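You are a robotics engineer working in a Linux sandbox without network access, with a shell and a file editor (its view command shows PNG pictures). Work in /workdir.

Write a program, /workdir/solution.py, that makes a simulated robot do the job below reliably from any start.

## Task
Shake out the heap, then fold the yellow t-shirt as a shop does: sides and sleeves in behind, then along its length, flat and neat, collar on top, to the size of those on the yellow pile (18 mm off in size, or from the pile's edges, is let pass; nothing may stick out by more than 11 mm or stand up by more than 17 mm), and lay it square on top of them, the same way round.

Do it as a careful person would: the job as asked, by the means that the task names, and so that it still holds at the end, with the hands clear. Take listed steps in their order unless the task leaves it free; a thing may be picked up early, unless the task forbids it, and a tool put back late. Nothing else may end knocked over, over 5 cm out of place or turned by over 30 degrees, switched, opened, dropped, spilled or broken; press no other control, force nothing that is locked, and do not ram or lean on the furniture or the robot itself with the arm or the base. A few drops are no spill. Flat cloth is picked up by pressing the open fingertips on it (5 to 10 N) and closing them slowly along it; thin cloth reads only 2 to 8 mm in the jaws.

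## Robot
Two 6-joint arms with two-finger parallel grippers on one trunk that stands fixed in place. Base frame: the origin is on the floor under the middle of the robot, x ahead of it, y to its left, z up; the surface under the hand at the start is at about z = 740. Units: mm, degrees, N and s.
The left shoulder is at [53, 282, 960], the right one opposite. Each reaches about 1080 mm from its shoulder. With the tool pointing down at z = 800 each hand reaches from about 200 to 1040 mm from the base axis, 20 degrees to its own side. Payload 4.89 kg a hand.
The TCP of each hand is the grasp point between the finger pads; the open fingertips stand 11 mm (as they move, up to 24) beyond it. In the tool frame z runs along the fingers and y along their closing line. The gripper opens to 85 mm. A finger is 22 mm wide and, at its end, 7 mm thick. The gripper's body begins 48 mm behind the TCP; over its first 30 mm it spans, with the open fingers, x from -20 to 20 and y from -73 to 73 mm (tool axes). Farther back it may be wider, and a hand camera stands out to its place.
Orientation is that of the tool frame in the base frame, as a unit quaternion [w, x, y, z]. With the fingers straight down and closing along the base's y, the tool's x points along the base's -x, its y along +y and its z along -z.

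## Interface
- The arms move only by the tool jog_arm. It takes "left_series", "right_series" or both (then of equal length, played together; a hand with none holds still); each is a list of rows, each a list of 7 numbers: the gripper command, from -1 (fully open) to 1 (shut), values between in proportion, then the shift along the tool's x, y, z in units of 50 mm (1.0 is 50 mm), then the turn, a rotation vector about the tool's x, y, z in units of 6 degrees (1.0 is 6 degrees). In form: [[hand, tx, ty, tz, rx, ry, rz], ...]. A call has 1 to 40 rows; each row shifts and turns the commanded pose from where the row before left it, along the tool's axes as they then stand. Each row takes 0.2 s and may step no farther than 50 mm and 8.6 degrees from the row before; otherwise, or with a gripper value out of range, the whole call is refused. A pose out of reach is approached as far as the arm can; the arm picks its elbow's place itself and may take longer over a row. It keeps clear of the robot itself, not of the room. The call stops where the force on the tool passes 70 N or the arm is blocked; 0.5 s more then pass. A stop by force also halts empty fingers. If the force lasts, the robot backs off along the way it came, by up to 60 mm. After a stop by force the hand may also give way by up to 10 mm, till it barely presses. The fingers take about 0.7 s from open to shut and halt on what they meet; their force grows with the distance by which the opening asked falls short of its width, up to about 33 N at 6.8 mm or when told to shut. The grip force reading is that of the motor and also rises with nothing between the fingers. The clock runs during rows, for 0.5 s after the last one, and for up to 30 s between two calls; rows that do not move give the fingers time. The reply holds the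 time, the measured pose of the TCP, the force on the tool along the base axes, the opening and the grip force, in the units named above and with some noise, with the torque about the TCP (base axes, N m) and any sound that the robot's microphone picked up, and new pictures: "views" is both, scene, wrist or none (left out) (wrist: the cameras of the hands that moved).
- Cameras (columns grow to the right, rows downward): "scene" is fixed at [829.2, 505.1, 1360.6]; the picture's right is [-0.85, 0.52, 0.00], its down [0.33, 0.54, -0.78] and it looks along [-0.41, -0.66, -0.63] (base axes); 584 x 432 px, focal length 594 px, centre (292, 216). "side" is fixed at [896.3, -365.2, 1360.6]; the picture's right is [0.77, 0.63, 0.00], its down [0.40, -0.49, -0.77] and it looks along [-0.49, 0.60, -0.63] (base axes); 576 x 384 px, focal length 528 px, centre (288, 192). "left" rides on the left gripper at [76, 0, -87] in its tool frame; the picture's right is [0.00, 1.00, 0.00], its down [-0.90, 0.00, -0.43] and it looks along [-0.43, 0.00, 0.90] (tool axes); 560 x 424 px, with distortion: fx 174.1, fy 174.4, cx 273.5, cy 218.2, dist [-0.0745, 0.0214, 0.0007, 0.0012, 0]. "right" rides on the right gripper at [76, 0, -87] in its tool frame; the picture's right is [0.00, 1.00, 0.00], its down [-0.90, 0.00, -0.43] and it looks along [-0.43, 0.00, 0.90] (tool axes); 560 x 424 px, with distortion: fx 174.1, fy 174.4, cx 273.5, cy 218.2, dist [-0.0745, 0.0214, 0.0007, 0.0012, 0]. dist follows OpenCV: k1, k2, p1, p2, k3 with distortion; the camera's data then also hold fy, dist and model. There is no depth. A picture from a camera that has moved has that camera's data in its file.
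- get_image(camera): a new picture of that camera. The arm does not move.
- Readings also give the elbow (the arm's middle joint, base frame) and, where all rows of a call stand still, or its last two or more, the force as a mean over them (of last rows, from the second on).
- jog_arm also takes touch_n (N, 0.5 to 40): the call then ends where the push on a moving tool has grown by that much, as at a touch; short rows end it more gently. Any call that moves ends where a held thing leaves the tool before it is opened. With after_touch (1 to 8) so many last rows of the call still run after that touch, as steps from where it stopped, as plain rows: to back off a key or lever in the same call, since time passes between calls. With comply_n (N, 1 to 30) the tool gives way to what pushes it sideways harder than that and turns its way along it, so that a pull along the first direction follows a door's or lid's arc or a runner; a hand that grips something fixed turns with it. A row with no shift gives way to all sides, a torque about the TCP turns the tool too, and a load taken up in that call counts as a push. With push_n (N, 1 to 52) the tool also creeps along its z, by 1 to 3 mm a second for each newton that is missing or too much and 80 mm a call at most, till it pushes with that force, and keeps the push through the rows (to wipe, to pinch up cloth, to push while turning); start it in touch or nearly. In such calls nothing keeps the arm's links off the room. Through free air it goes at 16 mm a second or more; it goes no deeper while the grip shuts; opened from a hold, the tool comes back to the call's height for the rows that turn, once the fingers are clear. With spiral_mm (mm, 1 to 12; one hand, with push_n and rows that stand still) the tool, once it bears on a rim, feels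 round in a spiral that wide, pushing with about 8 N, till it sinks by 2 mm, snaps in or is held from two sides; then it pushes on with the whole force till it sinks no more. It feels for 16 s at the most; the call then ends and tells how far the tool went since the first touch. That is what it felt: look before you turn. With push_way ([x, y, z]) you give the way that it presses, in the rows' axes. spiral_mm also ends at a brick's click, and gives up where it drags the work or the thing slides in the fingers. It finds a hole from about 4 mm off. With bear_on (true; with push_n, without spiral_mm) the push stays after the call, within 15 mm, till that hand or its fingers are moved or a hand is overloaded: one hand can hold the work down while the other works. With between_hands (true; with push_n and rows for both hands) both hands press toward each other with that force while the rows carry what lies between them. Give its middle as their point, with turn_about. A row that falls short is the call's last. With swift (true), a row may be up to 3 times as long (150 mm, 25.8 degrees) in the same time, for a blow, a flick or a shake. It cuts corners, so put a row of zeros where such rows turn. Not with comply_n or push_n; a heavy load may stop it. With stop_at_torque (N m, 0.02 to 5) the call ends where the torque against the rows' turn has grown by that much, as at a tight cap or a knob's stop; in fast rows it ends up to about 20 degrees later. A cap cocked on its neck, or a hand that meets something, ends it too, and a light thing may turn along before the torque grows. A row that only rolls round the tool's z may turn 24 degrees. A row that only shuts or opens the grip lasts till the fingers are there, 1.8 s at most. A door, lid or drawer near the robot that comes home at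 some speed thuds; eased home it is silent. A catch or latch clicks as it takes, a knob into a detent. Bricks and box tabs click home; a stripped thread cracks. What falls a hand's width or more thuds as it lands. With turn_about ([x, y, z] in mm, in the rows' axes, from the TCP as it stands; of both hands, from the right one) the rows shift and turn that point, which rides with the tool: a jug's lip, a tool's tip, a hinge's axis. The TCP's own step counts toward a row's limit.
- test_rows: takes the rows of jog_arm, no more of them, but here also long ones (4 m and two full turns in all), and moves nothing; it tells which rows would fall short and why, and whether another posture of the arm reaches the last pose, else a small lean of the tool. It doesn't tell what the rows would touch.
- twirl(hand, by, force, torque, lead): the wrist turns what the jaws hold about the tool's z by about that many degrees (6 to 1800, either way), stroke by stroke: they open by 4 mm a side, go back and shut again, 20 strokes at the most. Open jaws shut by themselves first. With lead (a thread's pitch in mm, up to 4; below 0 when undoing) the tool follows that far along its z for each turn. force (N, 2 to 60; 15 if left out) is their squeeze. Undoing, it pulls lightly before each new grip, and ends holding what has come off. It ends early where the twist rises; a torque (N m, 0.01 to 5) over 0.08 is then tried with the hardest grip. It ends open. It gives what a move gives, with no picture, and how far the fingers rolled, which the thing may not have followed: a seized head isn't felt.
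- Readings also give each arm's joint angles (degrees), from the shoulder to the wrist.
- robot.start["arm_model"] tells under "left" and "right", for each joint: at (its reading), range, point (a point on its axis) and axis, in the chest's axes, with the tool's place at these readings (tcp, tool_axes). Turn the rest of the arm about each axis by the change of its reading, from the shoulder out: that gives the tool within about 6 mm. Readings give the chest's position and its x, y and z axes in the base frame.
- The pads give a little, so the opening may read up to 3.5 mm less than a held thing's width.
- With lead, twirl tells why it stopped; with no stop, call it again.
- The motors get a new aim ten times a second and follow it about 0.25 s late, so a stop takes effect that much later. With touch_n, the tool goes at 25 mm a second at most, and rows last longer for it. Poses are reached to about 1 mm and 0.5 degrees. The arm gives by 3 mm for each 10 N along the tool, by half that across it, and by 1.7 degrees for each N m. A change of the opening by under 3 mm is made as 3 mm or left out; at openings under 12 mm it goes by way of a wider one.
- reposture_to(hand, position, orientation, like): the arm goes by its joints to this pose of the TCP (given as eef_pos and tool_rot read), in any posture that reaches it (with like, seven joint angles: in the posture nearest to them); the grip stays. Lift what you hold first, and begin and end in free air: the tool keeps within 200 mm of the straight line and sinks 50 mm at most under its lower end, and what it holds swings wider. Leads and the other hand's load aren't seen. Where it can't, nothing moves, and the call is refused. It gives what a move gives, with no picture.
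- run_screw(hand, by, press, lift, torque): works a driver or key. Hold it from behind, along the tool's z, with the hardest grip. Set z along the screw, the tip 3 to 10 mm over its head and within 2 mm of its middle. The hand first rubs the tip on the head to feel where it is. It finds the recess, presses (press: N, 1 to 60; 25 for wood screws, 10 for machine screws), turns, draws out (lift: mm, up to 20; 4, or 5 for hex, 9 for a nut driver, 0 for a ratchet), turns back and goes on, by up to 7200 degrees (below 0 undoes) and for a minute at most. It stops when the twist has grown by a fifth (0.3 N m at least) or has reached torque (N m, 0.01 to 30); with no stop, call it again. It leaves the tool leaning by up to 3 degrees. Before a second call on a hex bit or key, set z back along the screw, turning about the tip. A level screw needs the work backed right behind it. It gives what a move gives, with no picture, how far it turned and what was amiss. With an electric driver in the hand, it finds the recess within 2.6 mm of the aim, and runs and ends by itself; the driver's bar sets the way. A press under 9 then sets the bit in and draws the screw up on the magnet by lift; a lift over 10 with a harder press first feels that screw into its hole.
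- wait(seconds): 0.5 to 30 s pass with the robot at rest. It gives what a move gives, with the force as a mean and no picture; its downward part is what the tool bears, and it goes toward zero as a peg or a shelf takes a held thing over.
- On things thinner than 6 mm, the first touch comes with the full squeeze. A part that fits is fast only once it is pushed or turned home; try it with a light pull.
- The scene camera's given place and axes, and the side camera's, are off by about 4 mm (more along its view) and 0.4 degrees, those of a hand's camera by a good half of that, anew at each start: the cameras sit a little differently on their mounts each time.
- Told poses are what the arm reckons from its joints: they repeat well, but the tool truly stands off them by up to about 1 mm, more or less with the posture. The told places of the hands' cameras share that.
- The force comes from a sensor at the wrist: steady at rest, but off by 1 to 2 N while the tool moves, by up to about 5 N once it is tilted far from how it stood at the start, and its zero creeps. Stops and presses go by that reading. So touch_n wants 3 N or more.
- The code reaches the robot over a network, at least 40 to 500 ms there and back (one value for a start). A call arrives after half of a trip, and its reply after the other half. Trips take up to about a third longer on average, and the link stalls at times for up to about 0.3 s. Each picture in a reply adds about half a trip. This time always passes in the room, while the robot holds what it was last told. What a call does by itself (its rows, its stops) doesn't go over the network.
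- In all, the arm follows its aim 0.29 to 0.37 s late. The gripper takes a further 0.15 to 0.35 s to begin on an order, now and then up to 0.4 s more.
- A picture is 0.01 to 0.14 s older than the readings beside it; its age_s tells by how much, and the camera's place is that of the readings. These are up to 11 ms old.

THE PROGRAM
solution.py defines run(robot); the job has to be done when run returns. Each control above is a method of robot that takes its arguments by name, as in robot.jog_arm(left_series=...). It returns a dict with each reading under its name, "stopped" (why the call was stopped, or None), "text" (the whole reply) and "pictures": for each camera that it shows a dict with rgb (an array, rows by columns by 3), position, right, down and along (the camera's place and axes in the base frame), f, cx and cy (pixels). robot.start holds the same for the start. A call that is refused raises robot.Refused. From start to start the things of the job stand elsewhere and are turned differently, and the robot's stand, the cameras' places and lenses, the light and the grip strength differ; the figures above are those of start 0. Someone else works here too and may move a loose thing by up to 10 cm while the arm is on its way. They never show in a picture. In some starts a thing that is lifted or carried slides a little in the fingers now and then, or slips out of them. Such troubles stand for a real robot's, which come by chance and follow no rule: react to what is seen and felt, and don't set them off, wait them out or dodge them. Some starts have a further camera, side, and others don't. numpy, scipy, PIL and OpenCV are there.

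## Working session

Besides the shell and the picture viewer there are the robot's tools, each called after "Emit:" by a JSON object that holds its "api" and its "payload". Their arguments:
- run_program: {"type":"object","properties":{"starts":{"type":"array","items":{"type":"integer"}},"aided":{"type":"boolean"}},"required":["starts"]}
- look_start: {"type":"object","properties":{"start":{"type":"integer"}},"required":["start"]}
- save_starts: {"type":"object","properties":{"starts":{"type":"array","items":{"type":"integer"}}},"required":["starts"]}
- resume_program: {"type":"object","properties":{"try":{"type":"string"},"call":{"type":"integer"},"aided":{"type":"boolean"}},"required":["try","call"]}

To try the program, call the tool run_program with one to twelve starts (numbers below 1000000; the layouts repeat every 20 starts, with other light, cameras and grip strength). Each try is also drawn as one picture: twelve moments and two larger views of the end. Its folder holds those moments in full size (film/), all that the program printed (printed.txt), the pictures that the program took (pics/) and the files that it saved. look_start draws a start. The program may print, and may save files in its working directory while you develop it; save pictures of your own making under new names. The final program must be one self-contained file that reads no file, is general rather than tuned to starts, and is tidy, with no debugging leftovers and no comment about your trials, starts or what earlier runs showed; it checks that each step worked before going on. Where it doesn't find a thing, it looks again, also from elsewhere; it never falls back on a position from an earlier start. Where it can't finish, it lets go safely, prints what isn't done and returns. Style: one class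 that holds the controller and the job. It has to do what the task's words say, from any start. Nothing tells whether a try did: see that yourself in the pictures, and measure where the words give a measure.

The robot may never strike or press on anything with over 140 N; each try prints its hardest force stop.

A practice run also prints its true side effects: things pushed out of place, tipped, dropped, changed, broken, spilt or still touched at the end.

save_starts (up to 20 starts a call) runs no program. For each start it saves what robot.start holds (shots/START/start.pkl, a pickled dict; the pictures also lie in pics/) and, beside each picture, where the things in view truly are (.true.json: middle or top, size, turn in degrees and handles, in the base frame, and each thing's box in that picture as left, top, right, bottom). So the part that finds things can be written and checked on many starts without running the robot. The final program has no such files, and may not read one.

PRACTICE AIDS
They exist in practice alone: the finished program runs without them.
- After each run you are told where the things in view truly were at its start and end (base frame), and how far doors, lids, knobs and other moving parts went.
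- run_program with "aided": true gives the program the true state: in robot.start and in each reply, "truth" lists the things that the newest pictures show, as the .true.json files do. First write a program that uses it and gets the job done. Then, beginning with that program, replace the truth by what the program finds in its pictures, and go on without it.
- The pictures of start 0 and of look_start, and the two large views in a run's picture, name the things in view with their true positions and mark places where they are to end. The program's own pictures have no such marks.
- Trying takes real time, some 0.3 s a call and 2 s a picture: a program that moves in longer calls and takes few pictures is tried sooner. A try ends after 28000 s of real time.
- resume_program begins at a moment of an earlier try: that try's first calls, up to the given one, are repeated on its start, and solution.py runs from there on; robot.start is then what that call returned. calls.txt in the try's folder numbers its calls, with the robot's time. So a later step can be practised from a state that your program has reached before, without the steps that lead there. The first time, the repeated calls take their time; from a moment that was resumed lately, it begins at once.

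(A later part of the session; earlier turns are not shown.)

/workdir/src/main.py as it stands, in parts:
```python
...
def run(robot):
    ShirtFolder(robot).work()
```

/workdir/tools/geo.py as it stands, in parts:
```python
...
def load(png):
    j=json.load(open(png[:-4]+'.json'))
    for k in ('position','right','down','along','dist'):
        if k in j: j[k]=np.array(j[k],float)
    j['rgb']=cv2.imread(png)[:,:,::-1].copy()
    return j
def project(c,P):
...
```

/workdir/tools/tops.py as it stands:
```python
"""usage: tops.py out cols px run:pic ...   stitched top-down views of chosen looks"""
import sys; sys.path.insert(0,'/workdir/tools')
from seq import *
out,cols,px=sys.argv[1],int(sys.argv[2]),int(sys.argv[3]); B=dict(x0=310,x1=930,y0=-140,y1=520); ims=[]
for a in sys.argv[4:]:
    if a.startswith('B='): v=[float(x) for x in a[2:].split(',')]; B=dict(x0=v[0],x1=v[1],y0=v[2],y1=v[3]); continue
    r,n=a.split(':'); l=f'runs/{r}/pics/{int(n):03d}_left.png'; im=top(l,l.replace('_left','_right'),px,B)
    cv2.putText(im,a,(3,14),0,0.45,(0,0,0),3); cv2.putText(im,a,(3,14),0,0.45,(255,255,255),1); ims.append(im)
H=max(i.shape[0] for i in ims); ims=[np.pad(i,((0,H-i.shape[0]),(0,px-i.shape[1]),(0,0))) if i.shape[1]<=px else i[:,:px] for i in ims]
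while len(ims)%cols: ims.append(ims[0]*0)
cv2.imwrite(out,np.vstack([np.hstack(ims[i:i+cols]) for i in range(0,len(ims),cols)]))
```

View /workdir/tmp/m.png

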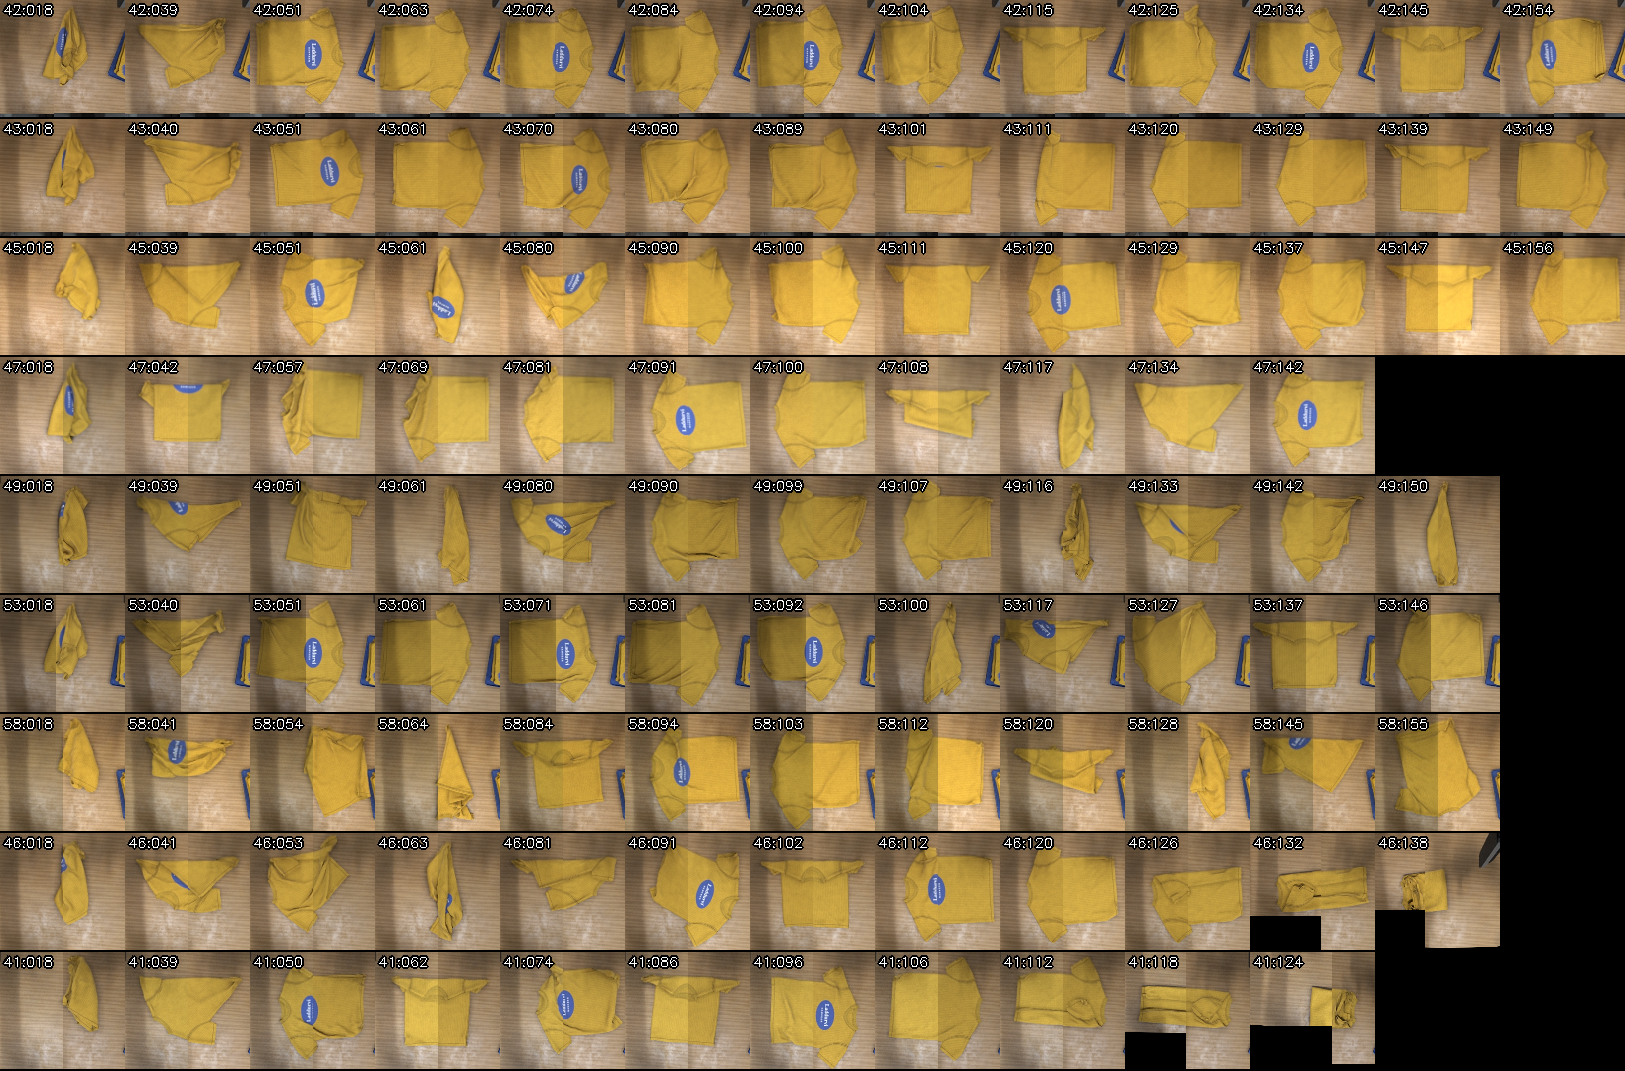

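```bash
cd /workdir && cat > tools/trail.py <<'EOF'
import re,sys,ast,numpy as np,glob,os
for r in sys.argv[1:]:
    L=open(f'runs/{r}/log.txt').read().split('\n'); tr=None
    for i,l in enumerate(L):
        if '< find_shirt' in l and "{'own" in l: tr=ast.literal_eval(l[l.index("{'own"):]); cn=re.search(r'c(\d+)',l)[1]
        if '> take_by_trailing' in l and '> take_side' in L[i+1]:
            e=np.array(ast.literal_eval(l[l.index('[[['):l.index(']]]')+3]))[0]
            l2=L[i+1]; c,s=np.array(ast.literal_eval(l2[l2.index('[['):l2.index(']]')+2]))
            oc=np.array(tr['own_corners']+[tr['neck']])[:,:2]; N=['H0','H1','S0','S1','N']
            def nm(p):
                d=np.linalg.norm(oc-p,axis=1); return '%s(%3d)'%(N[d.argmin()],d.min())
            nxt=[x for x in L[i:] if '< find_shirt' in x]; nb=[x for x in L[i:] if '< find_body' in x]
            if not nxt: continue
            t2=ast.literal_eval(nxt[0][nxt[0].index("{'own"):]); b=ast.literal_eval(nb[0][nb[0].index('{'):])
            print(r[:3],r[9:].rjust(2),'c'+cn,'ends',nm(e[0]),nm(e[1]),'span %d'%np.linalg.norm(e[0]-e[1]),'| took hem',nm(c),'sleeve',nm(s),'d %d'%np.linalg.norm(c-s),'depth %d'%(e[:,0].mean()-min(c[0],s[0])),'b12' if 'bite' in l2 else '   ','open',tr['lies_open'],'->',t2['lies_open'],'fit',b['fit'],'UP' if b['face_up'] else 'dn', oc.astype(int).tolist() if t2['lies_open']<0.85 else '')
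EOF
python3 tools/trail.py $(cd runs; ls -d 020_* 021_* 022_*)
```

```text
020  0 c27 ends H0( 76) S0( 19) span 430 | took hem H1( 43) sleeve H0(102) d 327 depth 234     open 0.38 -> 0.63 fit 0.75 dn [[737, 331], [579, 221], [789, -26], [581, 384], [617, 109]]
020  0 c63 ends H0( 21) N(  2) span 466 | took hem S1(  7) sleeve N( 30) d 315 depth 219     open 0.44 -> 0.65 fit 0.69 UP [[780, 437], [638, 353], [614, -14], [549, 127], [772, -46]]
020  1 c28 ends S1( 14) H1( 37) span 488 | took hem S0(  7) sleeve S1(  9) d 268 depth 197     open 0.39 -> 0.66 fit 0.75 dn [[609, 127], [733, -51], [572, 266], [784, 430], [782, 418]]
020  1 c64 ends H0( 15) S0( 10) span 540 | took hem H1(  1) sleeve H0(  6) d 306 depth 211     open 0.33 -> 0.91 fit 0.94 dn 
020 13 c27 ends H0( 14) S0( 17) span 536 | took hem H0(  7) sleeve S1(  2) d 368 depth 276     open 0.49 -> 0.89 fit 0.9 UP 
020 16 c27 ends S1( 20) H1( 11) span 540 | took hem H1(  7) sleeve S0( 16) d 357 depth 307     open 0.66 -> 0.79 fit 0.76 UP [[565, 149], [774, -96], [456, 55], [782, 472], [540, 328]]
020  2 c27 ends H0( 26) S0( 16) span 504 | took hem H0(  9) sleeve S1( 10) d 379 depth 305     open 0.67 -> 0.9 fit 0.94 UP 
020  3 c27 ends S1(  6) H1( 83) span 438 | took hem H0(  8) sleeve S1( 12) d 347 depth 244     open 0.51 -> 0.89 fit 0.95 dn 
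020  4 c27 ends S0( 23) H0( 13) span 528 | took hem S1( 32) sleeve H0( 18) d 313 depth 220     open 0.5 -> 0.74 fit 0.74 dn [[760, -88], [804, 134], [747, 448], [559, 92], [626, 360]]
020  5 c27 ends S1( 20) H1( 17) span 540 | took hem H1(  6) sleeve S0( 13) d 378 depth 329     open 0.67 -> 0.83 fit 0.81 UP [[556, 156], [785, -93], [435, 68], [786, 467], [535, 337]]
020  6 c27 ends S1( 12) H1( 11) span 540 | took hem H1(  5) sleeve S0( 15) d 382 depth 333     open 0.69 -> 0.88 fit 0.89 UP 
020  9 c27 ends S1( 27) H1( 29) span 484 | took hem H0(  9) sleeve S1(  7) d 307 depth 164     open 0.33 -> 0.9 fit 0.97 dn 
021 20 c27 ends S1( 37) H1( 22) span 540 | took hem H1( 35) sleeve S0(  8) d 384 depth 329 b12 open 0.71 -> 0.93 fit 0.96 UP 
021 22 c28 ends H0( 18) S0( 25) span 498 | took hem H0( 10) sleeve S1(  7) d 372 depth 261 b12 open 0.42 -> 0.88 fit 0.87 UP 
021 22 c94 ends S0( 10) H0( 24) span 540 | took hem S1(  9) sleeve S0( 10) d 327 depth 198     open 0.35 -> 0.65 fit 0.82 dn [[788, -64], [616, 218], [774, 503], [569, 267], [740, 415]]
021 23 c27 ends H0( 17) S0( 13) span 522 | took hem H0(  6) sleeve S1(  4) d 363 depth 277 b12 open 0.5 -> 0.85 fit 0.75 UP 
021 24 c28 ends S1( 23) H1( 35) span 522 | took hem H1( 51) sleeve S0(  8) d 385 depth 333 b12 open 0.74 -> 0.91 fit 0.92 UP 
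021 25 c27 ends S1( 43) H1( 31) span 540 | took hem H1( 28) sleeve S0( 17) d 352 depth 278 b12 open 0.61 -> 0.9 fit 0.92 UP 
021 25 c87 ends H1( 50) N( 70) span 482 | took hem S0( 12) sleeve N( 85) d 239 depth 180     open 0.34 -> 0.49 fit 0.55 dn [[688, 339], [743, 383], [592, 62], [647, 21], [779, 14]]
021 26 c27 ends S1( 21) H1( 11) span 540 | took hem H1(  5) sleeve S0(  6) d 376 depth 327 b12 open 0.66 -> 0.86 fit 0.85 UP 
021 29 c27 ends S1( 23) H1( 14) span 540 | took hem H1( 13) sleeve S0( 15) d 376 depth 319 b12 open 0.68 -> 0.9 fit 0.91 UP 
021 31 c27 ends H0( 24) S0( 23) span 540 | took hem H0( 10) sleeve S1( 42) d 382 depth 306 b12 open 0.69 -> 0.89 fit 0.98 UP 
021 33 c27 ends H0( 26) S0( 35) span 540 | took hem H0( 11) sleeve S1(  3) d 381 depth 281 b12 open 0.53 -> 0.9 fit 0.88 UP 
021 33 c75 ends H0( 25) S0( 20) span 540 | took hem H0( 11) sleeve S1(  9) d 387 depth 323 b12 open 0.62 -> 0.88 fit 0.85 UP 
021 36 c28 ends N( 27) H1( 97) span 484 | took hem S0(  8) sleeve N( 55) d 340 depth 211     open 0.43 -> 0.5 fit 0.54 UP [[714, 132], [864, -31], [557, 198], [623, 396], [748, 410]]
021 36 c58 ends S1( 22) H1( 20) span 540 | took hem H1(  2) sleeve S0(  9) d 370 depth 316 b12 open 0.66 -> 0.8 fit 0.78 UP [[560, 150], [790, -90], [448, 60], [792, 454], [548, 329]]
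021 38 c28 ends S1( 18) H1( 22) span 488 | took hem H0( 24) sleeve S1( 13) d 289 depth 163     open 0.36 -> 0.59 fit 0.66 dn [[610, 189], [748, -60], [627, 269], [788, 431], [722, 427]]
021 38 c57 ends H0( 11) S0(  2) span 540 | took hem H0(  3) sleeve S1(  3) d 373 depth 314 b12 open 0.58 -> 0.94 fit 0.95 UP 
021 39 c27 ends S1( 10) H1( 39) span 484 | took hem H0(  8) sleeve S1( 17) d 360 depth 244     open 0.47 -> 0.85 fit 0.9 dn 
022 40 c28 ends N( 24) H1( 60) span 482 | took hem S0(  7) sleeve H1( 21) d 336 depth 194     open 0.46 -> 0.36 fit 0.48 UP [[629, 140], [828, -40], [571, 192], [610, 409], [751, 411]]
022 40 c57 ends H1( 10) S1( 23) span 540 | took hem H1( 14) sleeve S0(  6) d 360 depth 317 b12 open 0.61 -> 0.82 fit 0.82 dn [[569, 209], [776, 447], [448, 284], [793, -83], [562, 26]]
022 41 c27 ends S1( 23) H1( 29) span 540 | took hem H1( 13) sleeve S0( 11) d 373 depth 321 b12 open 0.7 -> 0.87 fit 0.9 UP 
022 42 c27 ends H0( 35) S0( 13) span 460 | took hem H0( 15) sleeve S1(  7) d 363 depth 296 b12 open 0.6 -> 0.92 fit 0.96 UP 
022 43 c27 ends H0( 43) S0( 31) span 498 | took hem H0(  9) sleeve S1( 66) d 386 depth 292 b12 open 0.65 -> 0.9 fit 0.96 UP 
022 44 c27 ends S1( 25) H1(  8) span 524 | took hem H0(  8) sleeve H1(  2) d 274 depth 177     open 0.34 -> 0.75 fit 0.75 dn [[586, 120], [777, -82], [632, 41], [791, 462], [679, 320]]
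022 45 c27 ends S1( 19) H1( 23) span 518 | took hem H1(  4) sleeve S0( 13) d 370 depth 315 b12 open 0.68 -> 0.78 fit 0.75 UP [[583, 116], [789, -88], [449, 52], [789, 445], [543, 315]]
022 45 c57 ends H1( 17) S1( 63) span 416 | took hem H1(  7) sleeve S0(  5) d 380 depth 315 b12 open 0.5 -> 0.92 fit 0.93 dn 
022 46 c28 ends S0( 13) H0( 12) span 520 | took hem H1( 69) sleeve H0( 33) d 337 depth 252     open 0.58 -> 0.66 fit 0.69 dn [[758, -71], [587, 119], [782, 451], [535, 17], [562, 300]]
022 46 c57 ends H0( 17) S0( 82) span 520 | took hem S1(  2) sleeve H0(  8) d 335 depth 247     open 0.5 -> 0.91 fit 0.9 UP 
022 47 c97 ends S1( 18) H1( 21) span 540 | took hem H1(  5) sleeve S0( 11) d 385 depth 336 b12 open 0.7 -> 0.92 fit 0.97 UP 
022 49 c27 ends S0( 13) H0( 14) span 522 | took hem S1( 12) sleeve S0( 18) d 374 depth 234     open 0.46 -> 0.73 fit 0.86 dn [[783, -82], [578, 126], [783, 447], [537, 200], [736, 401]]
022 49 c56 ends S0( 25) H0( 18) span 540 | took hem H0(  8) sleeve S1( 28) d 358 depth 290 b12 open 0.64 -> 0.85 fit 0.85 dn 
022 49 c99 ends S0( 21) H0( 15) span 540 | took hem H0(  7) sleeve S1( 19) d 336 depth 293 b12 open 0.62 -> 0.71 fit 0.81 dn [[773, -100], [561, 147], [782, 473], [473, 47], [550, 324]]
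022 51 c27 ends H0(  8) S0( 23) span 528 | took hem S1(  7) sleeve H0( 12) d 360 depth 260     open 0.46 -> 0.93 fit 0.94 UP 
022 53 c27 ends H0( 35) S0( 38) span 474 | took hem H0( 15) sleeve S1(  5) d 380 depth 267 b12 open 0.43 -> 0.9 fit 0.89 UP 
022 53 c85 ends S0( 65) H0( 15) span 540 | took hem S1(  6) sleeve H0(  5) d 365 depth 253     open 0.53 -> 0.88 fit 0.85 dn 
022 58 c28 ends N( 11) H1( 19) span 444 | took hem S0( 35) sleeve N( 15) d 229 depth 170     open 0.39 -> 0.67 fit 0.77 dn [[738, 83], [768, -18], [629, 269], [639, 342], [781, 409]]
022 58 c109 ends N( 51) H1( 24) span 540 | took hem H0(  6) sleeve H1(  4) d 315 depth 250     open 0.56 -> 0.91 fit 0.92 dn 
```

```bash
cd /workdir && cat tools/geo.py | head -60; ls runs/022_start41/pics | tail -12; ls runs/022_start41/film
```

```text
import numpy as np, cv2, json, pickle
def load(png):
    j=json.load(open(png[:-4]+'.json'))
    for k in ('position','right','down','along','dist'):
        if k in j: j[k]=np.array(j[k],float)
    j['rgb']=cv2.imread(png)[:,:,::-1].copy()
    return j
def project(c,P):
    d=np.asarray(P,float)-c['position']
    z=d@c['along']; zz=np.where(z>1,z,1)
    x=d@c['right']/zz; y=d@c['down']/zz
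    ok=z>1
    if c.get('dist') is not None:
        k1,k2,p1,p2,k3=c['dist']; r2=x*x+y*y
        ok&=r2<9
        g=1+k1*r2+k2*r2*r2+k3*r2**3
        x,y=x*g+2*p1*x*y+p2*(r2+2*x*x), y*g+p1*(r2+2*y*y)+2*p2*x*y
    u=c['f']*x+c['cx']; v=c.get('fy',c['f'])*y+c['cy']
    return np.where(ok,u,-1e3),np.where(ok,v,-1e3)
def ortho(c,z=740,x0=100,x1=1200,y0=-800,y1=1000,res=2.0):
    # rows: x descending (far at top), cols: y descending (left at left)
    xs=x1-res*(np.arange(int((x1-x0)/res))+.5); ys=y1-res*(np.arange(int((y1-y0)/res))+.5)
    X,Y=np.meshgrid(xs,ys,indexing='ij')
    u,v=project(c,np.stack([X,Y,np.full_like(X,z)],-1))
    return cv2.remap(c['rgb'],u.astype('f4'),v.astype('f4'),cv2.INTER_CUBIC)
def grid(im,x0=100,x1=1200,y0=-800,y1=1000,res=2.0,step=100):
    im=np.ascontiguousarray(im)
    for x in range(int(np.ceil(x0/step))*step,int(x1)+1,step):
        r=int((x1-x)/res); cv2.line(im,(0,r),(8,r),(255,255,255)); cv2.putText(im,str(x),(10,r+4),0,0.35,(255,255,255))
        for y in range(int(np.ceil(y0/step))*step,int(y1)+1,step):
            cv2.drawMarker(im,(int((y1-y)/res),r),(255,255,255),cv2.MARKER_CROSS,4)
    for y in range(int(np.ceil(y0/step))*step,int(y1)+1,step):
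        cv2.putText(im,str(y),(int((y1-y)/res)-12,12),0,0.35,(255,255,255))
    return im
124_left.json
124_left.png
124_right.json
124_right.png
133_right.json
133_right.png
134_right.json
134_right.png
136_right.json
136_right.png
137_right.json
137_right.png
00_0s.png
01_22s.png
02_41s.png
03_78s.png
04_100s.png
05_123s.png
06_155s.png
07_186s.png
08_229s.png
09_287s.png
10_342s.png
11_388s.png
```

```bash
cd /workdir && cat > tools/height.py <<'EOF'
"""usage: height.py out run... : plane-sweep height map of the pile at the end"""
import sys,glob,re,ast; sys.path.insert(0,'/workdir/tools')
from geo import *
def sweep(cams,c,turn,zs,res=1.5,half=150,win=5.0):
    t=np.radians(turn); a=np.array([np.cos(t),np.sin(t)]); l=np.array([-a[1],a[0]])
    s=np.arange(half,-half,-res); P=c+s[:,None,None]*a+s[None,:,None]*l
    feats=[]
    for cam in cams:
        g=np.log(cam['rgb'].astype('f4').sum(2)+20)
        d=cv2.GaussianBlur(g,(0,0),0.8)-cv2.GaussianBlur(g,(0,0),4)
        feats.append(d/np.sqrt(cv2.GaussianBlur(d*d,(0,0),4)+1e-5))
    vol=[]
    for z in zs:
        W=[];M=[]
        for cam,f in zip(cams,feats):
            u,v=project(cam,np.dstack([P,np.full(P.shape[:2],z)]))
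            W.append(cv2.remap(f,u.astype('f4'),v.astype('f4'),cv2.INTER_LINEAR)); M.append(((u>0)&(v>0)&(u<559)&(v<423)).astype('f4'))
        sc=0;n=1e-3
        for i in range(len(W)):
            for j in range(i):
                m=M[i]*M[j]; sc=sc+W[i]*W[j]*m; n=n+m
        vol.append(cv2.GaussianBlur((sc/n).astype('f4'),(0,0),win/res))
    vol=np.array(vol); k=vol.argmax(0)
    H=zs[k]; cam=cams[0]; u,v=project(cam,np.dstack([P,cv2.medianBlur(H.astype('f4'),5)]))
    return H,vol.max(0),cv2.remap(cam['rgb'],u.astype('f4'),v.astype('f4'),cv2.INTER_LINEAR)
if __name__=='__main__':
    cols=[]
    for r in sys.argv[2:]:
        d='runs/'+r; log=open(d+'/log.txt').read()
        p=ast.literal_eval(re.findall(r"< measure_pile (\{.*\})",log)[0]); c=np.array(p['middle'])
        cams=[load(q) for q in sorted(glob.glob(d+'/pics/*_right.png'))[-4:]]
        H,S,im=sweep(cams,c,p['turn'],np.arange(780,835,1.0))
        col=cv2.applyColorMap(np.clip((H-785)*255/45,0,255).astype('u1'),cv2.COLORMAP_TURBO); col[S<0.1]=0
        core=H[35:165,40:160][S[35:165,40:160]>0.1]-785
        print(r,'median',np.median(core),'p90',np.percentile(core,90),'p99',np.percentile(core,99),re.findall(r"DONE.*'top_z': (\d+)",log))
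        cols.append(cv2.resize(np.vstack([im[:,:,::-1],col]),None,fx=1.5,fy=1.5))
    cv2.imwrite(sys.argv[1],np.hstack(cols))
EOF
python3 tools/height.py tmp/m.png 022_start41 022_start44 022_start46 022_start51 021_start24
```

```text
022_start41 median 32.0 p90 39.0 p99 49.0 ['821']
022_start44 median 26.0 p90 35.0 p99 47.0 ['824']
022_start46 median 25.0 p90 31.0 p99 49.0 ['819']
022_start51 median 28.0 p90 35.0 p99 47.0 ['823']
021_start24 median 29.0 p90 39.0 p99 49.0 ['823']
```

View /workdir/tmp/m.png

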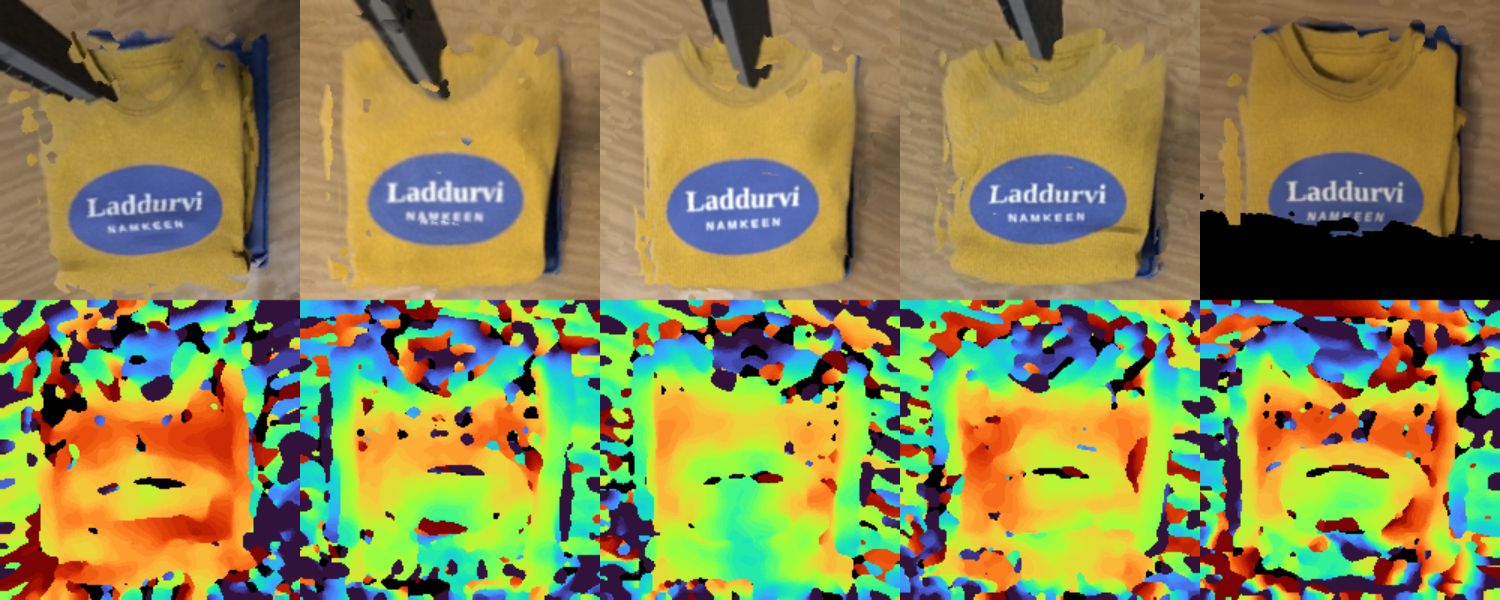

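```bash
cd /workdir && ls runs/022_start41/pics/*left.png runs/022_start46/pics/*left.png runs/022_start44/pics/*left.png runs/022_start51/pics/*left.png | awk -F/ '{printf "%s:%s ", $2, substr($4,1,3)} END {print ""}' | tr ' ' '\n' | grep -E ":1[0-9][0-9]" | tr '\n' ' '; for r in 41 44 46 51 40; do grep -E "look_at_folded|find_shirt" runs/022_start$r/log.txt | tail -4 | sed -E "s/.*c([0-9]+)\] < ([a-z_]+).*'top_z': ([0-9]+).*/\1 \2 \3/" | tr '\n' ';'; echo; done
```

```text
022_start41:106 022_start41:112 022_start41:118 022_start41:124 022_start44:107 022_start44:117 022_start44:123 022_start44:129 022_start44:135 022_start46:102 022_start46:112 022_start46:120 022_start46:126 022_start46:132 022_start46:138 022_start51:106 022_start51:115 022_start51:124 022_start51:130 022_start51:136 022_start51:142 77 find_shirt 760;82 find_shirt 770;87 look_at_folded 771;92 look_at_folded 790;
85 find_shirt 768;90 find_shirt 770;95 look_at_folded 770;100 look_at_folded 787;
89 find_shirt 760;94 find_shirt 765;99 look_at_folded 773;104 look_at_folded 787;
91 find_shirt 765;96 find_shirt 763;101 look_at_folded 767;106 look_at_folded 781;
109 find_shirt 829;114 find_shirt 829;119 find_shirt 829;124 find_shirt 829;
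```

```bash
cd /workdir && python3 tools/tops.py tmp/m.png 4 400 B=360,900,-110,490 022_start41:106 022_start41:112 022_start41:118 022_start41:124 022_start44:117 022_start44:123 022_start44:129 022_start44:135 022_start46:120 022_start46:126 022_start46:132 022_start46:138
```

```text
(no output)
```

View /workdir/tmp/m.png

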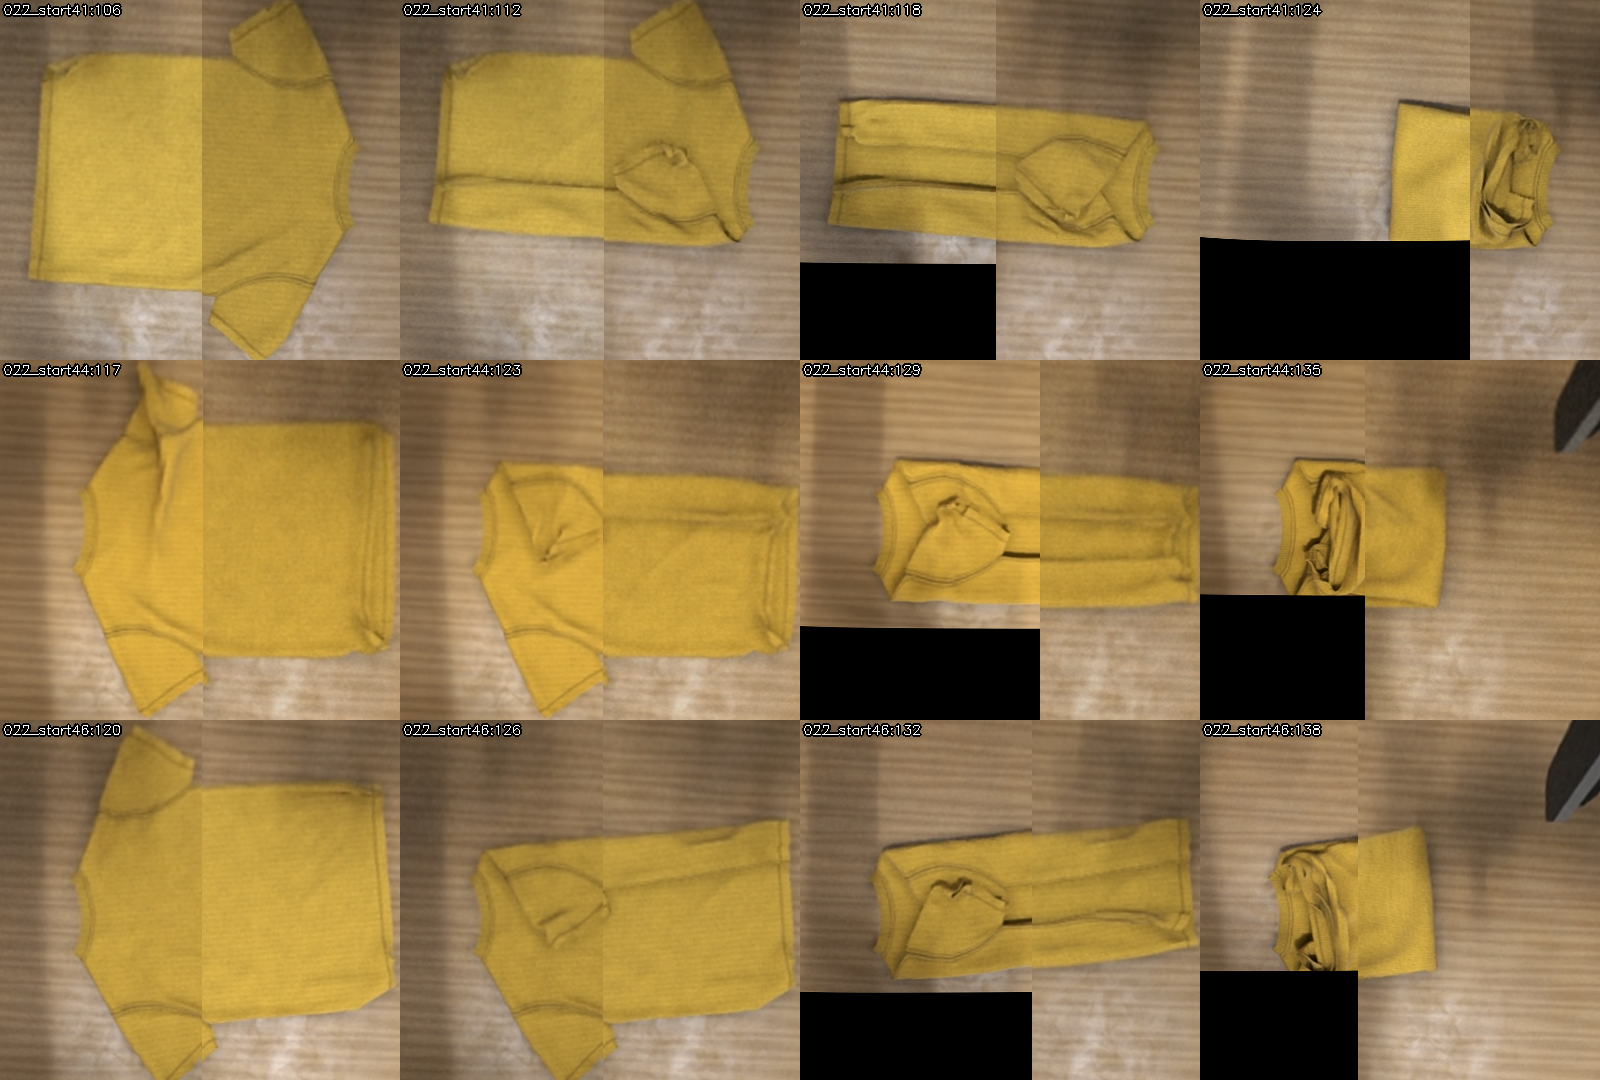

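```bash
cd /workdir && cat > tools/crop.py <<'EOF'
"""usage: crop.py out cols px run:pic ... : raw wrist pictures cropped about the yellow cloth"""
import sys; sys.path.insert(0,'/workdir/tools')
from geo import *
out,cols,px=sys.argv[1],int(sys.argv[2]),int(sys.argv[3]); ims=[]
for a in sys.argv[4:]:
    r,n=a.split(':')
    for h in ('left','right'):
        im=cv2.imread(f'runs/{r}/pics/{int(n):03d}_{h}.png')
        if im is None: continue
        L=np.log(cv2.GaussianBlur(im.astype('f4'),(0,0),1)+8); y=2*L[...,1]-L[...,0]-L[...,2]; m=(y-np.median(y)>0.25).astype('u1')
        k,lab,st,cen=cv2.connectedComponentsWithStats(m); i=1+np.argmax(st[1:,4]/(1+np.linalg.norm(cen[1:]-[280,150],axis=1)/50))
        x,y0,w,hh=st[i,:4]; s=max(w,hh)*0.6; cx,cy=x+w/2,y0+hh/2; k=px/2/s
        t=cv2.warpAffine(im,np.array([[k,0,px/2-k*cx],[0,k,px/2-k*cy]]),(px,px),flags=cv2.INTER_CUBIC)
        cv2.putText(t,a+h[0],(3,14),0,0.45,(255,255,255),1); ims.append(t)
while len(ims)%cols: ims.append(ims[0]*0)
cv2.imwrite(out,np.vstack([np.hstack(ims[i:i+cols]) for i in range(0,len(ims),cols)]))
EOF
python3 tools/crop.py tmp/m.png 4 380 022_start41:124 022_start44:135 022_start46:138 022_start51:142
```

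```text
(no output)
```

View /workdir/tmp/m.png

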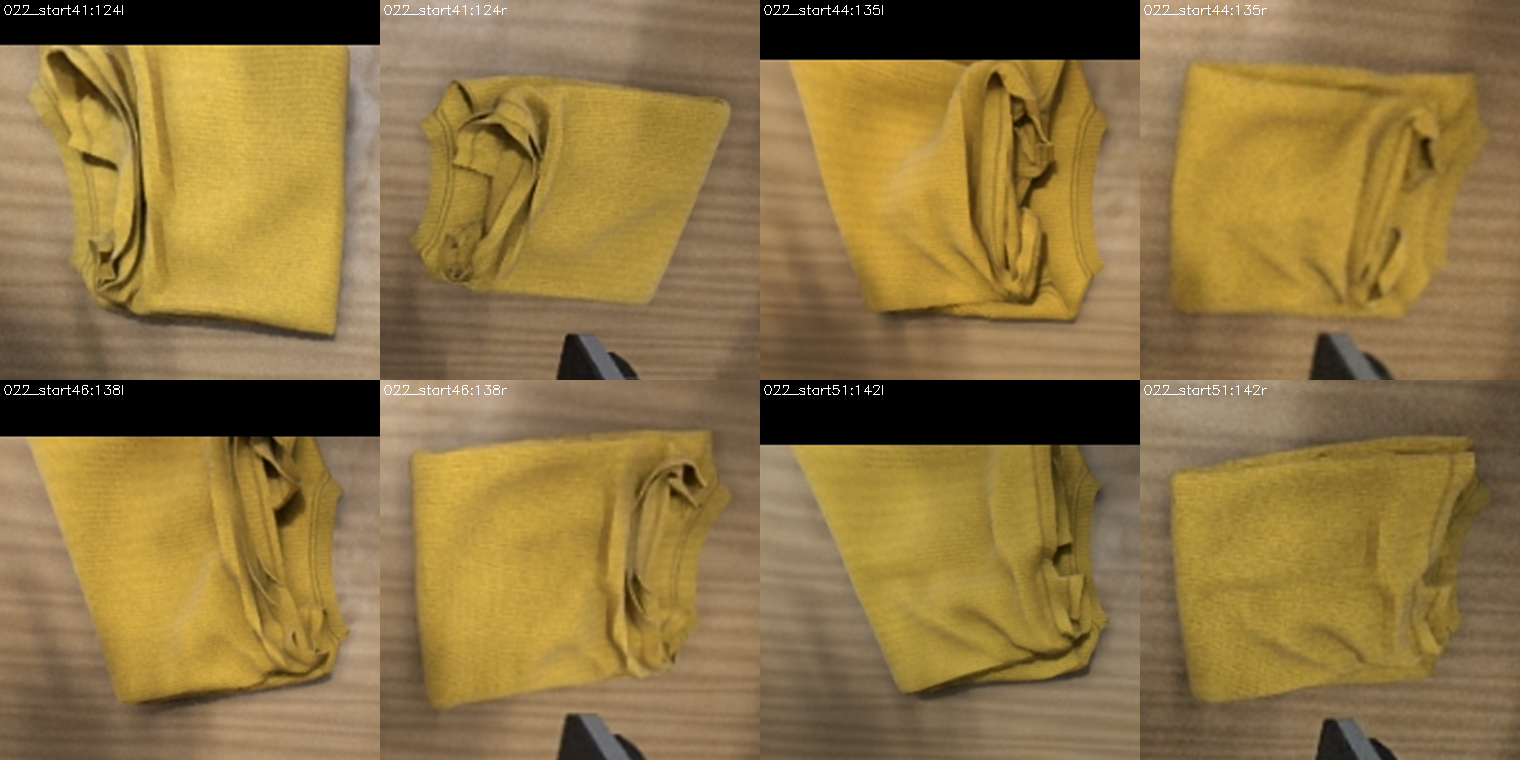

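```bash
cd /workdir && sed -n '98,106p' runs/022_start40/calls.txt | cut -c1-250; cat tools/fake.py; cat tools/dry.py; grep -rn "test_rows" --include=*.py --include=*.txt . 2>/dev/null | cut -c1-160 | head
```

```text
98 369.1 s jog_arm
99 374.7 s jog_arm
100 378.2 s jog_arm
101 381.9 s jog_arm
102 384.3 s jog_arm
103 385.4 s jog_arm
104 389.5 s jog_arm
105 394.0 s jog_arm
106 396.7 s jog_arm
"""Kinematic stand-in for the robot: checks rows, reach and joint limits, draws a given outline."""
import sys,pickle; sys.path.insert(0,'/workdir/tools'); sys.path.insert(0,'/workdir/src')
import numpy as np, kin
from scipy.spatial.transform import Rotation as Rot
class Fake:
    class Refused(Exception): pass
    def __init__(s,start=0,verbose=True):
        s.start=pickle.load(open(f'/workdir/shots/{start}/start.pkl','rb')); s.st=dict(s.start); s.t=0; s.verbose=verbose
        s.q={h:np.array(s.start[h+'_joint angles'])[kin.IDX] for h in ('left','right')}
    def jog_arm(s,**k):
        for h in ('left','right'):
            rows=k.get(h+'_series')
            if rows is None: continue
            assert 1<=len(rows)<=40
            p=np.array(s.st[h+'_eef_pos'],float); w,x,y,z=s.st[h+'_tool_rot']; R=Rot.from_quat([x,y,z,w]).as_matrix(); m=3 if k.get('swift') else 1
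            worst=0;jump=0
            for r in rows:
                r=np.array(r,float); assert abs(r[0])<=1 and np.linalg.norm(r[1:4])<=m and np.linalg.norm(r[4:])*6<=8.6*m,r
                p=p+R@r[1:4]*50; R=R@Rot.from_rotvec(r[4:]*6,degrees=True).as_matrix()
                q,e=kin.ik(h,p,R,s.q[h]); worst=max(worst,e); jump=max(jump,abs(q-s.q[h]).max()); s.q[h]=q
            if worst>2 or jump>25*m: print('  !!',h,'ik err %.0f jump %.0f'%(worst,jump),p.round(),s.q[h].round())
            x,y,z,w=Rot.from_matrix(R).as_quat(); s.st[h+'_eef_pos']=p.tolist(); s.st[h+'_tool_rot']=[w,x,y,z]
            s.st[h+'_width']=max(3,(1-rows[-1][0])*42.5); n=len(rows)
        s.t+=n*0.2+1.0; s.st['t']=s.t; s.st['stopped']=None
        return dict(s.st)
import sys,time; sys.path.insert(0,'/workdir/tools')
from fake import *
import main as M
from main import *
HALF=np.array([(177,0),(177,280),(205,270),(260,350),(150,435),(60,482),(0,468)],float)
def poly(P,blue=False):
    m=np.zeros(GRID.shape[:2],np.uint8); cv2.fillPoly(m,[np.rint((np.array(P,float)-CORNER)[:,::-1]/CELL).astype(np.int32)],1); m=m>0
    return SimpleNamespace(mask=m,points=GRID[m],blue=m&blue)
def flat(hem,turn,blue=False,half=HALF):
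    P=np.r_[half,half[::-1]*[-1,1]]; up=direction(turn)
    return poly(np.array(hem)+P[:,1:]*up+P[:,:1]*left_of(up),blue)
f=ShirtFolder(Fake(10)); 
om=ShirtFolder.move
def mv(self,*legs,**k):
    path,_=self.plan(legs); r=min(map(room_at,path))
    if r<20: print('  room %.0f'%r,[ {h:p.round().tolist() for h,p in l.items()} for l in legs][-1])
    om(self,*legs,**k)
ShirtFolder.move=mv
for n in ('take_side',):
    def mk(n,g):
        def w(self,*a,**k):
            r=g(self,*a,**k); print('    ',n,k,'->',r); return r
        return w
    setattr(ShirtFolder,n,mk(n,getattr(ShirtFolder,n)))
ShirtFolder.look=lambda self,goals,height=6,via=(): (self.move(*via,goals),[])[1]
cur=[None]
ShirtFolder.shirt_in=lambda self,v: cur[0]
def step(name,fn):
    t=f.robot.t; c=time.process_time(); print('==',name)
    try: r=fn()
    except RuntimeError as e: print('  ERR',e); r=None
    print('   %.0f s, cpu %.1f'%(f.robot.t-t,time.process_time()-c)); f.holding=set(); return r
if __name__=='__main__':
  if len(sys.argv)>1: f.grip_variant=lambda:(30,36,6,'across')
  for clear in (-80,-8):
    f.clear=clear; lane=f.lane=float(np.clip(clear+240,185,230)); print('################ lane',lane)
    heap=poly([(511,206),(571,55),(718,72),(637,240)]); cur[0]=poly([(380,130),(880,100),(600,250)]); f.find_shirt()
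    ends=step('far',lambda:f.take_by_far_corners(heap))
    for s in (1,-1):
        cur[0]=poly([(780,lane+260),(780,lane-260),(440,lane+s*90)]); f.find_shirt()
        step('trail corner %d'%s,lambda:f.take_by_trailing_corner(cur[0],[np.array([770,lane+250]),np.array([770,lane-250])]))
    for hem,turn in (((625,clear+480),-90),((625,clear),90),((835,lane),180),((370,lane),0)):
        cur[0]=flat(hem,turn,False); f.find_shirt(); b=f.find_body(cur[0]); fl=f.measure_flat(cur[0],b); print(round(b.fit,2),b.hem.round(),heading(b.up),b.face_up,f.lies_ready(b,fl,0),fl.sleeves)
        sd=f.find_sides(cur[0],b); step(f'open {turn}',lambda:f.take_by_side(cur[0],b,sd,True)); f.find_shirt()
        step(f'open far {turn}',lambda:f.take_by_side(cur[0],b,sd,False)); f.find_shirt()
        print(step(f'sleeves {turn}',lambda:f.take_by_sleeves(cur[0],sd)))
    f.pile=SimpleNamespace(middle=np.array([598,-388.]),turn=-12,length=244,width=215)
    from piles import pile
    for hem,turn in (((600,clear+490),-82),((660,clear+490),-98),((600,clear),82),((660,clear),98)):
        print('#### fold',hem,turn); up=direction(turn); hem=np.array(hem,float); L=left_of(up)
        cur[0]=flat(hem,turn); f.find_shirt(); fl=f.measure_flat(cur[0],f.find_body(cur[0])); step('sides',lambda:f.fold_sides(cur[0],fl))
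        cur[0]=poly([hem+107*L,hem-107*L,hem+480*up-107*L,hem+480*up+107*L]); mid=step('length',lambda:f.fold_length(cur[0],fl.ahead))
        cur[0]=poly([hem+236*up+107*L,hem+236*up-107*L,hem+480*up-107*L,hem+480*up+107*L])
        for s in (16,11) if clear<-50 else (14,):
            p=pile(s); f.pile.middle=np.array(p['centre'][:2]); f.pile.turn=p['yaw']+90
            step('stack %d'%s,lambda:f.stack(f.measure_packet(hem+358*up,fl.ahead)))
./dev/e10.py:22:            r = robot.test_rows(**{h + "_series": b.rows(h, p) for h, p in paths.items()})
./runs/013_start2/calls.txt:2:2 2.9 s test_rows
./runs/013_start2/calls.txt:3:3 3.4 s test_rows
./runs/013_start2/calls.txt:4:4 3.8 s test_rows
./runs/013_start2/calls.txt:5:5 4.3 s test_rows
./runs/013_start2/calls.txt:6:6 4.8 s test_rows
./runs/013_start2/calls.txt:7:7 5.3 s test_rows
./runs/013_start2/calls.txt:8:8 5.8 s test_rows
./runs/013_start2/calls.txt:9:9 6.2 s test_rows
./runs/013_start2/calls.txt:10:10 6.7 s test_rows
```

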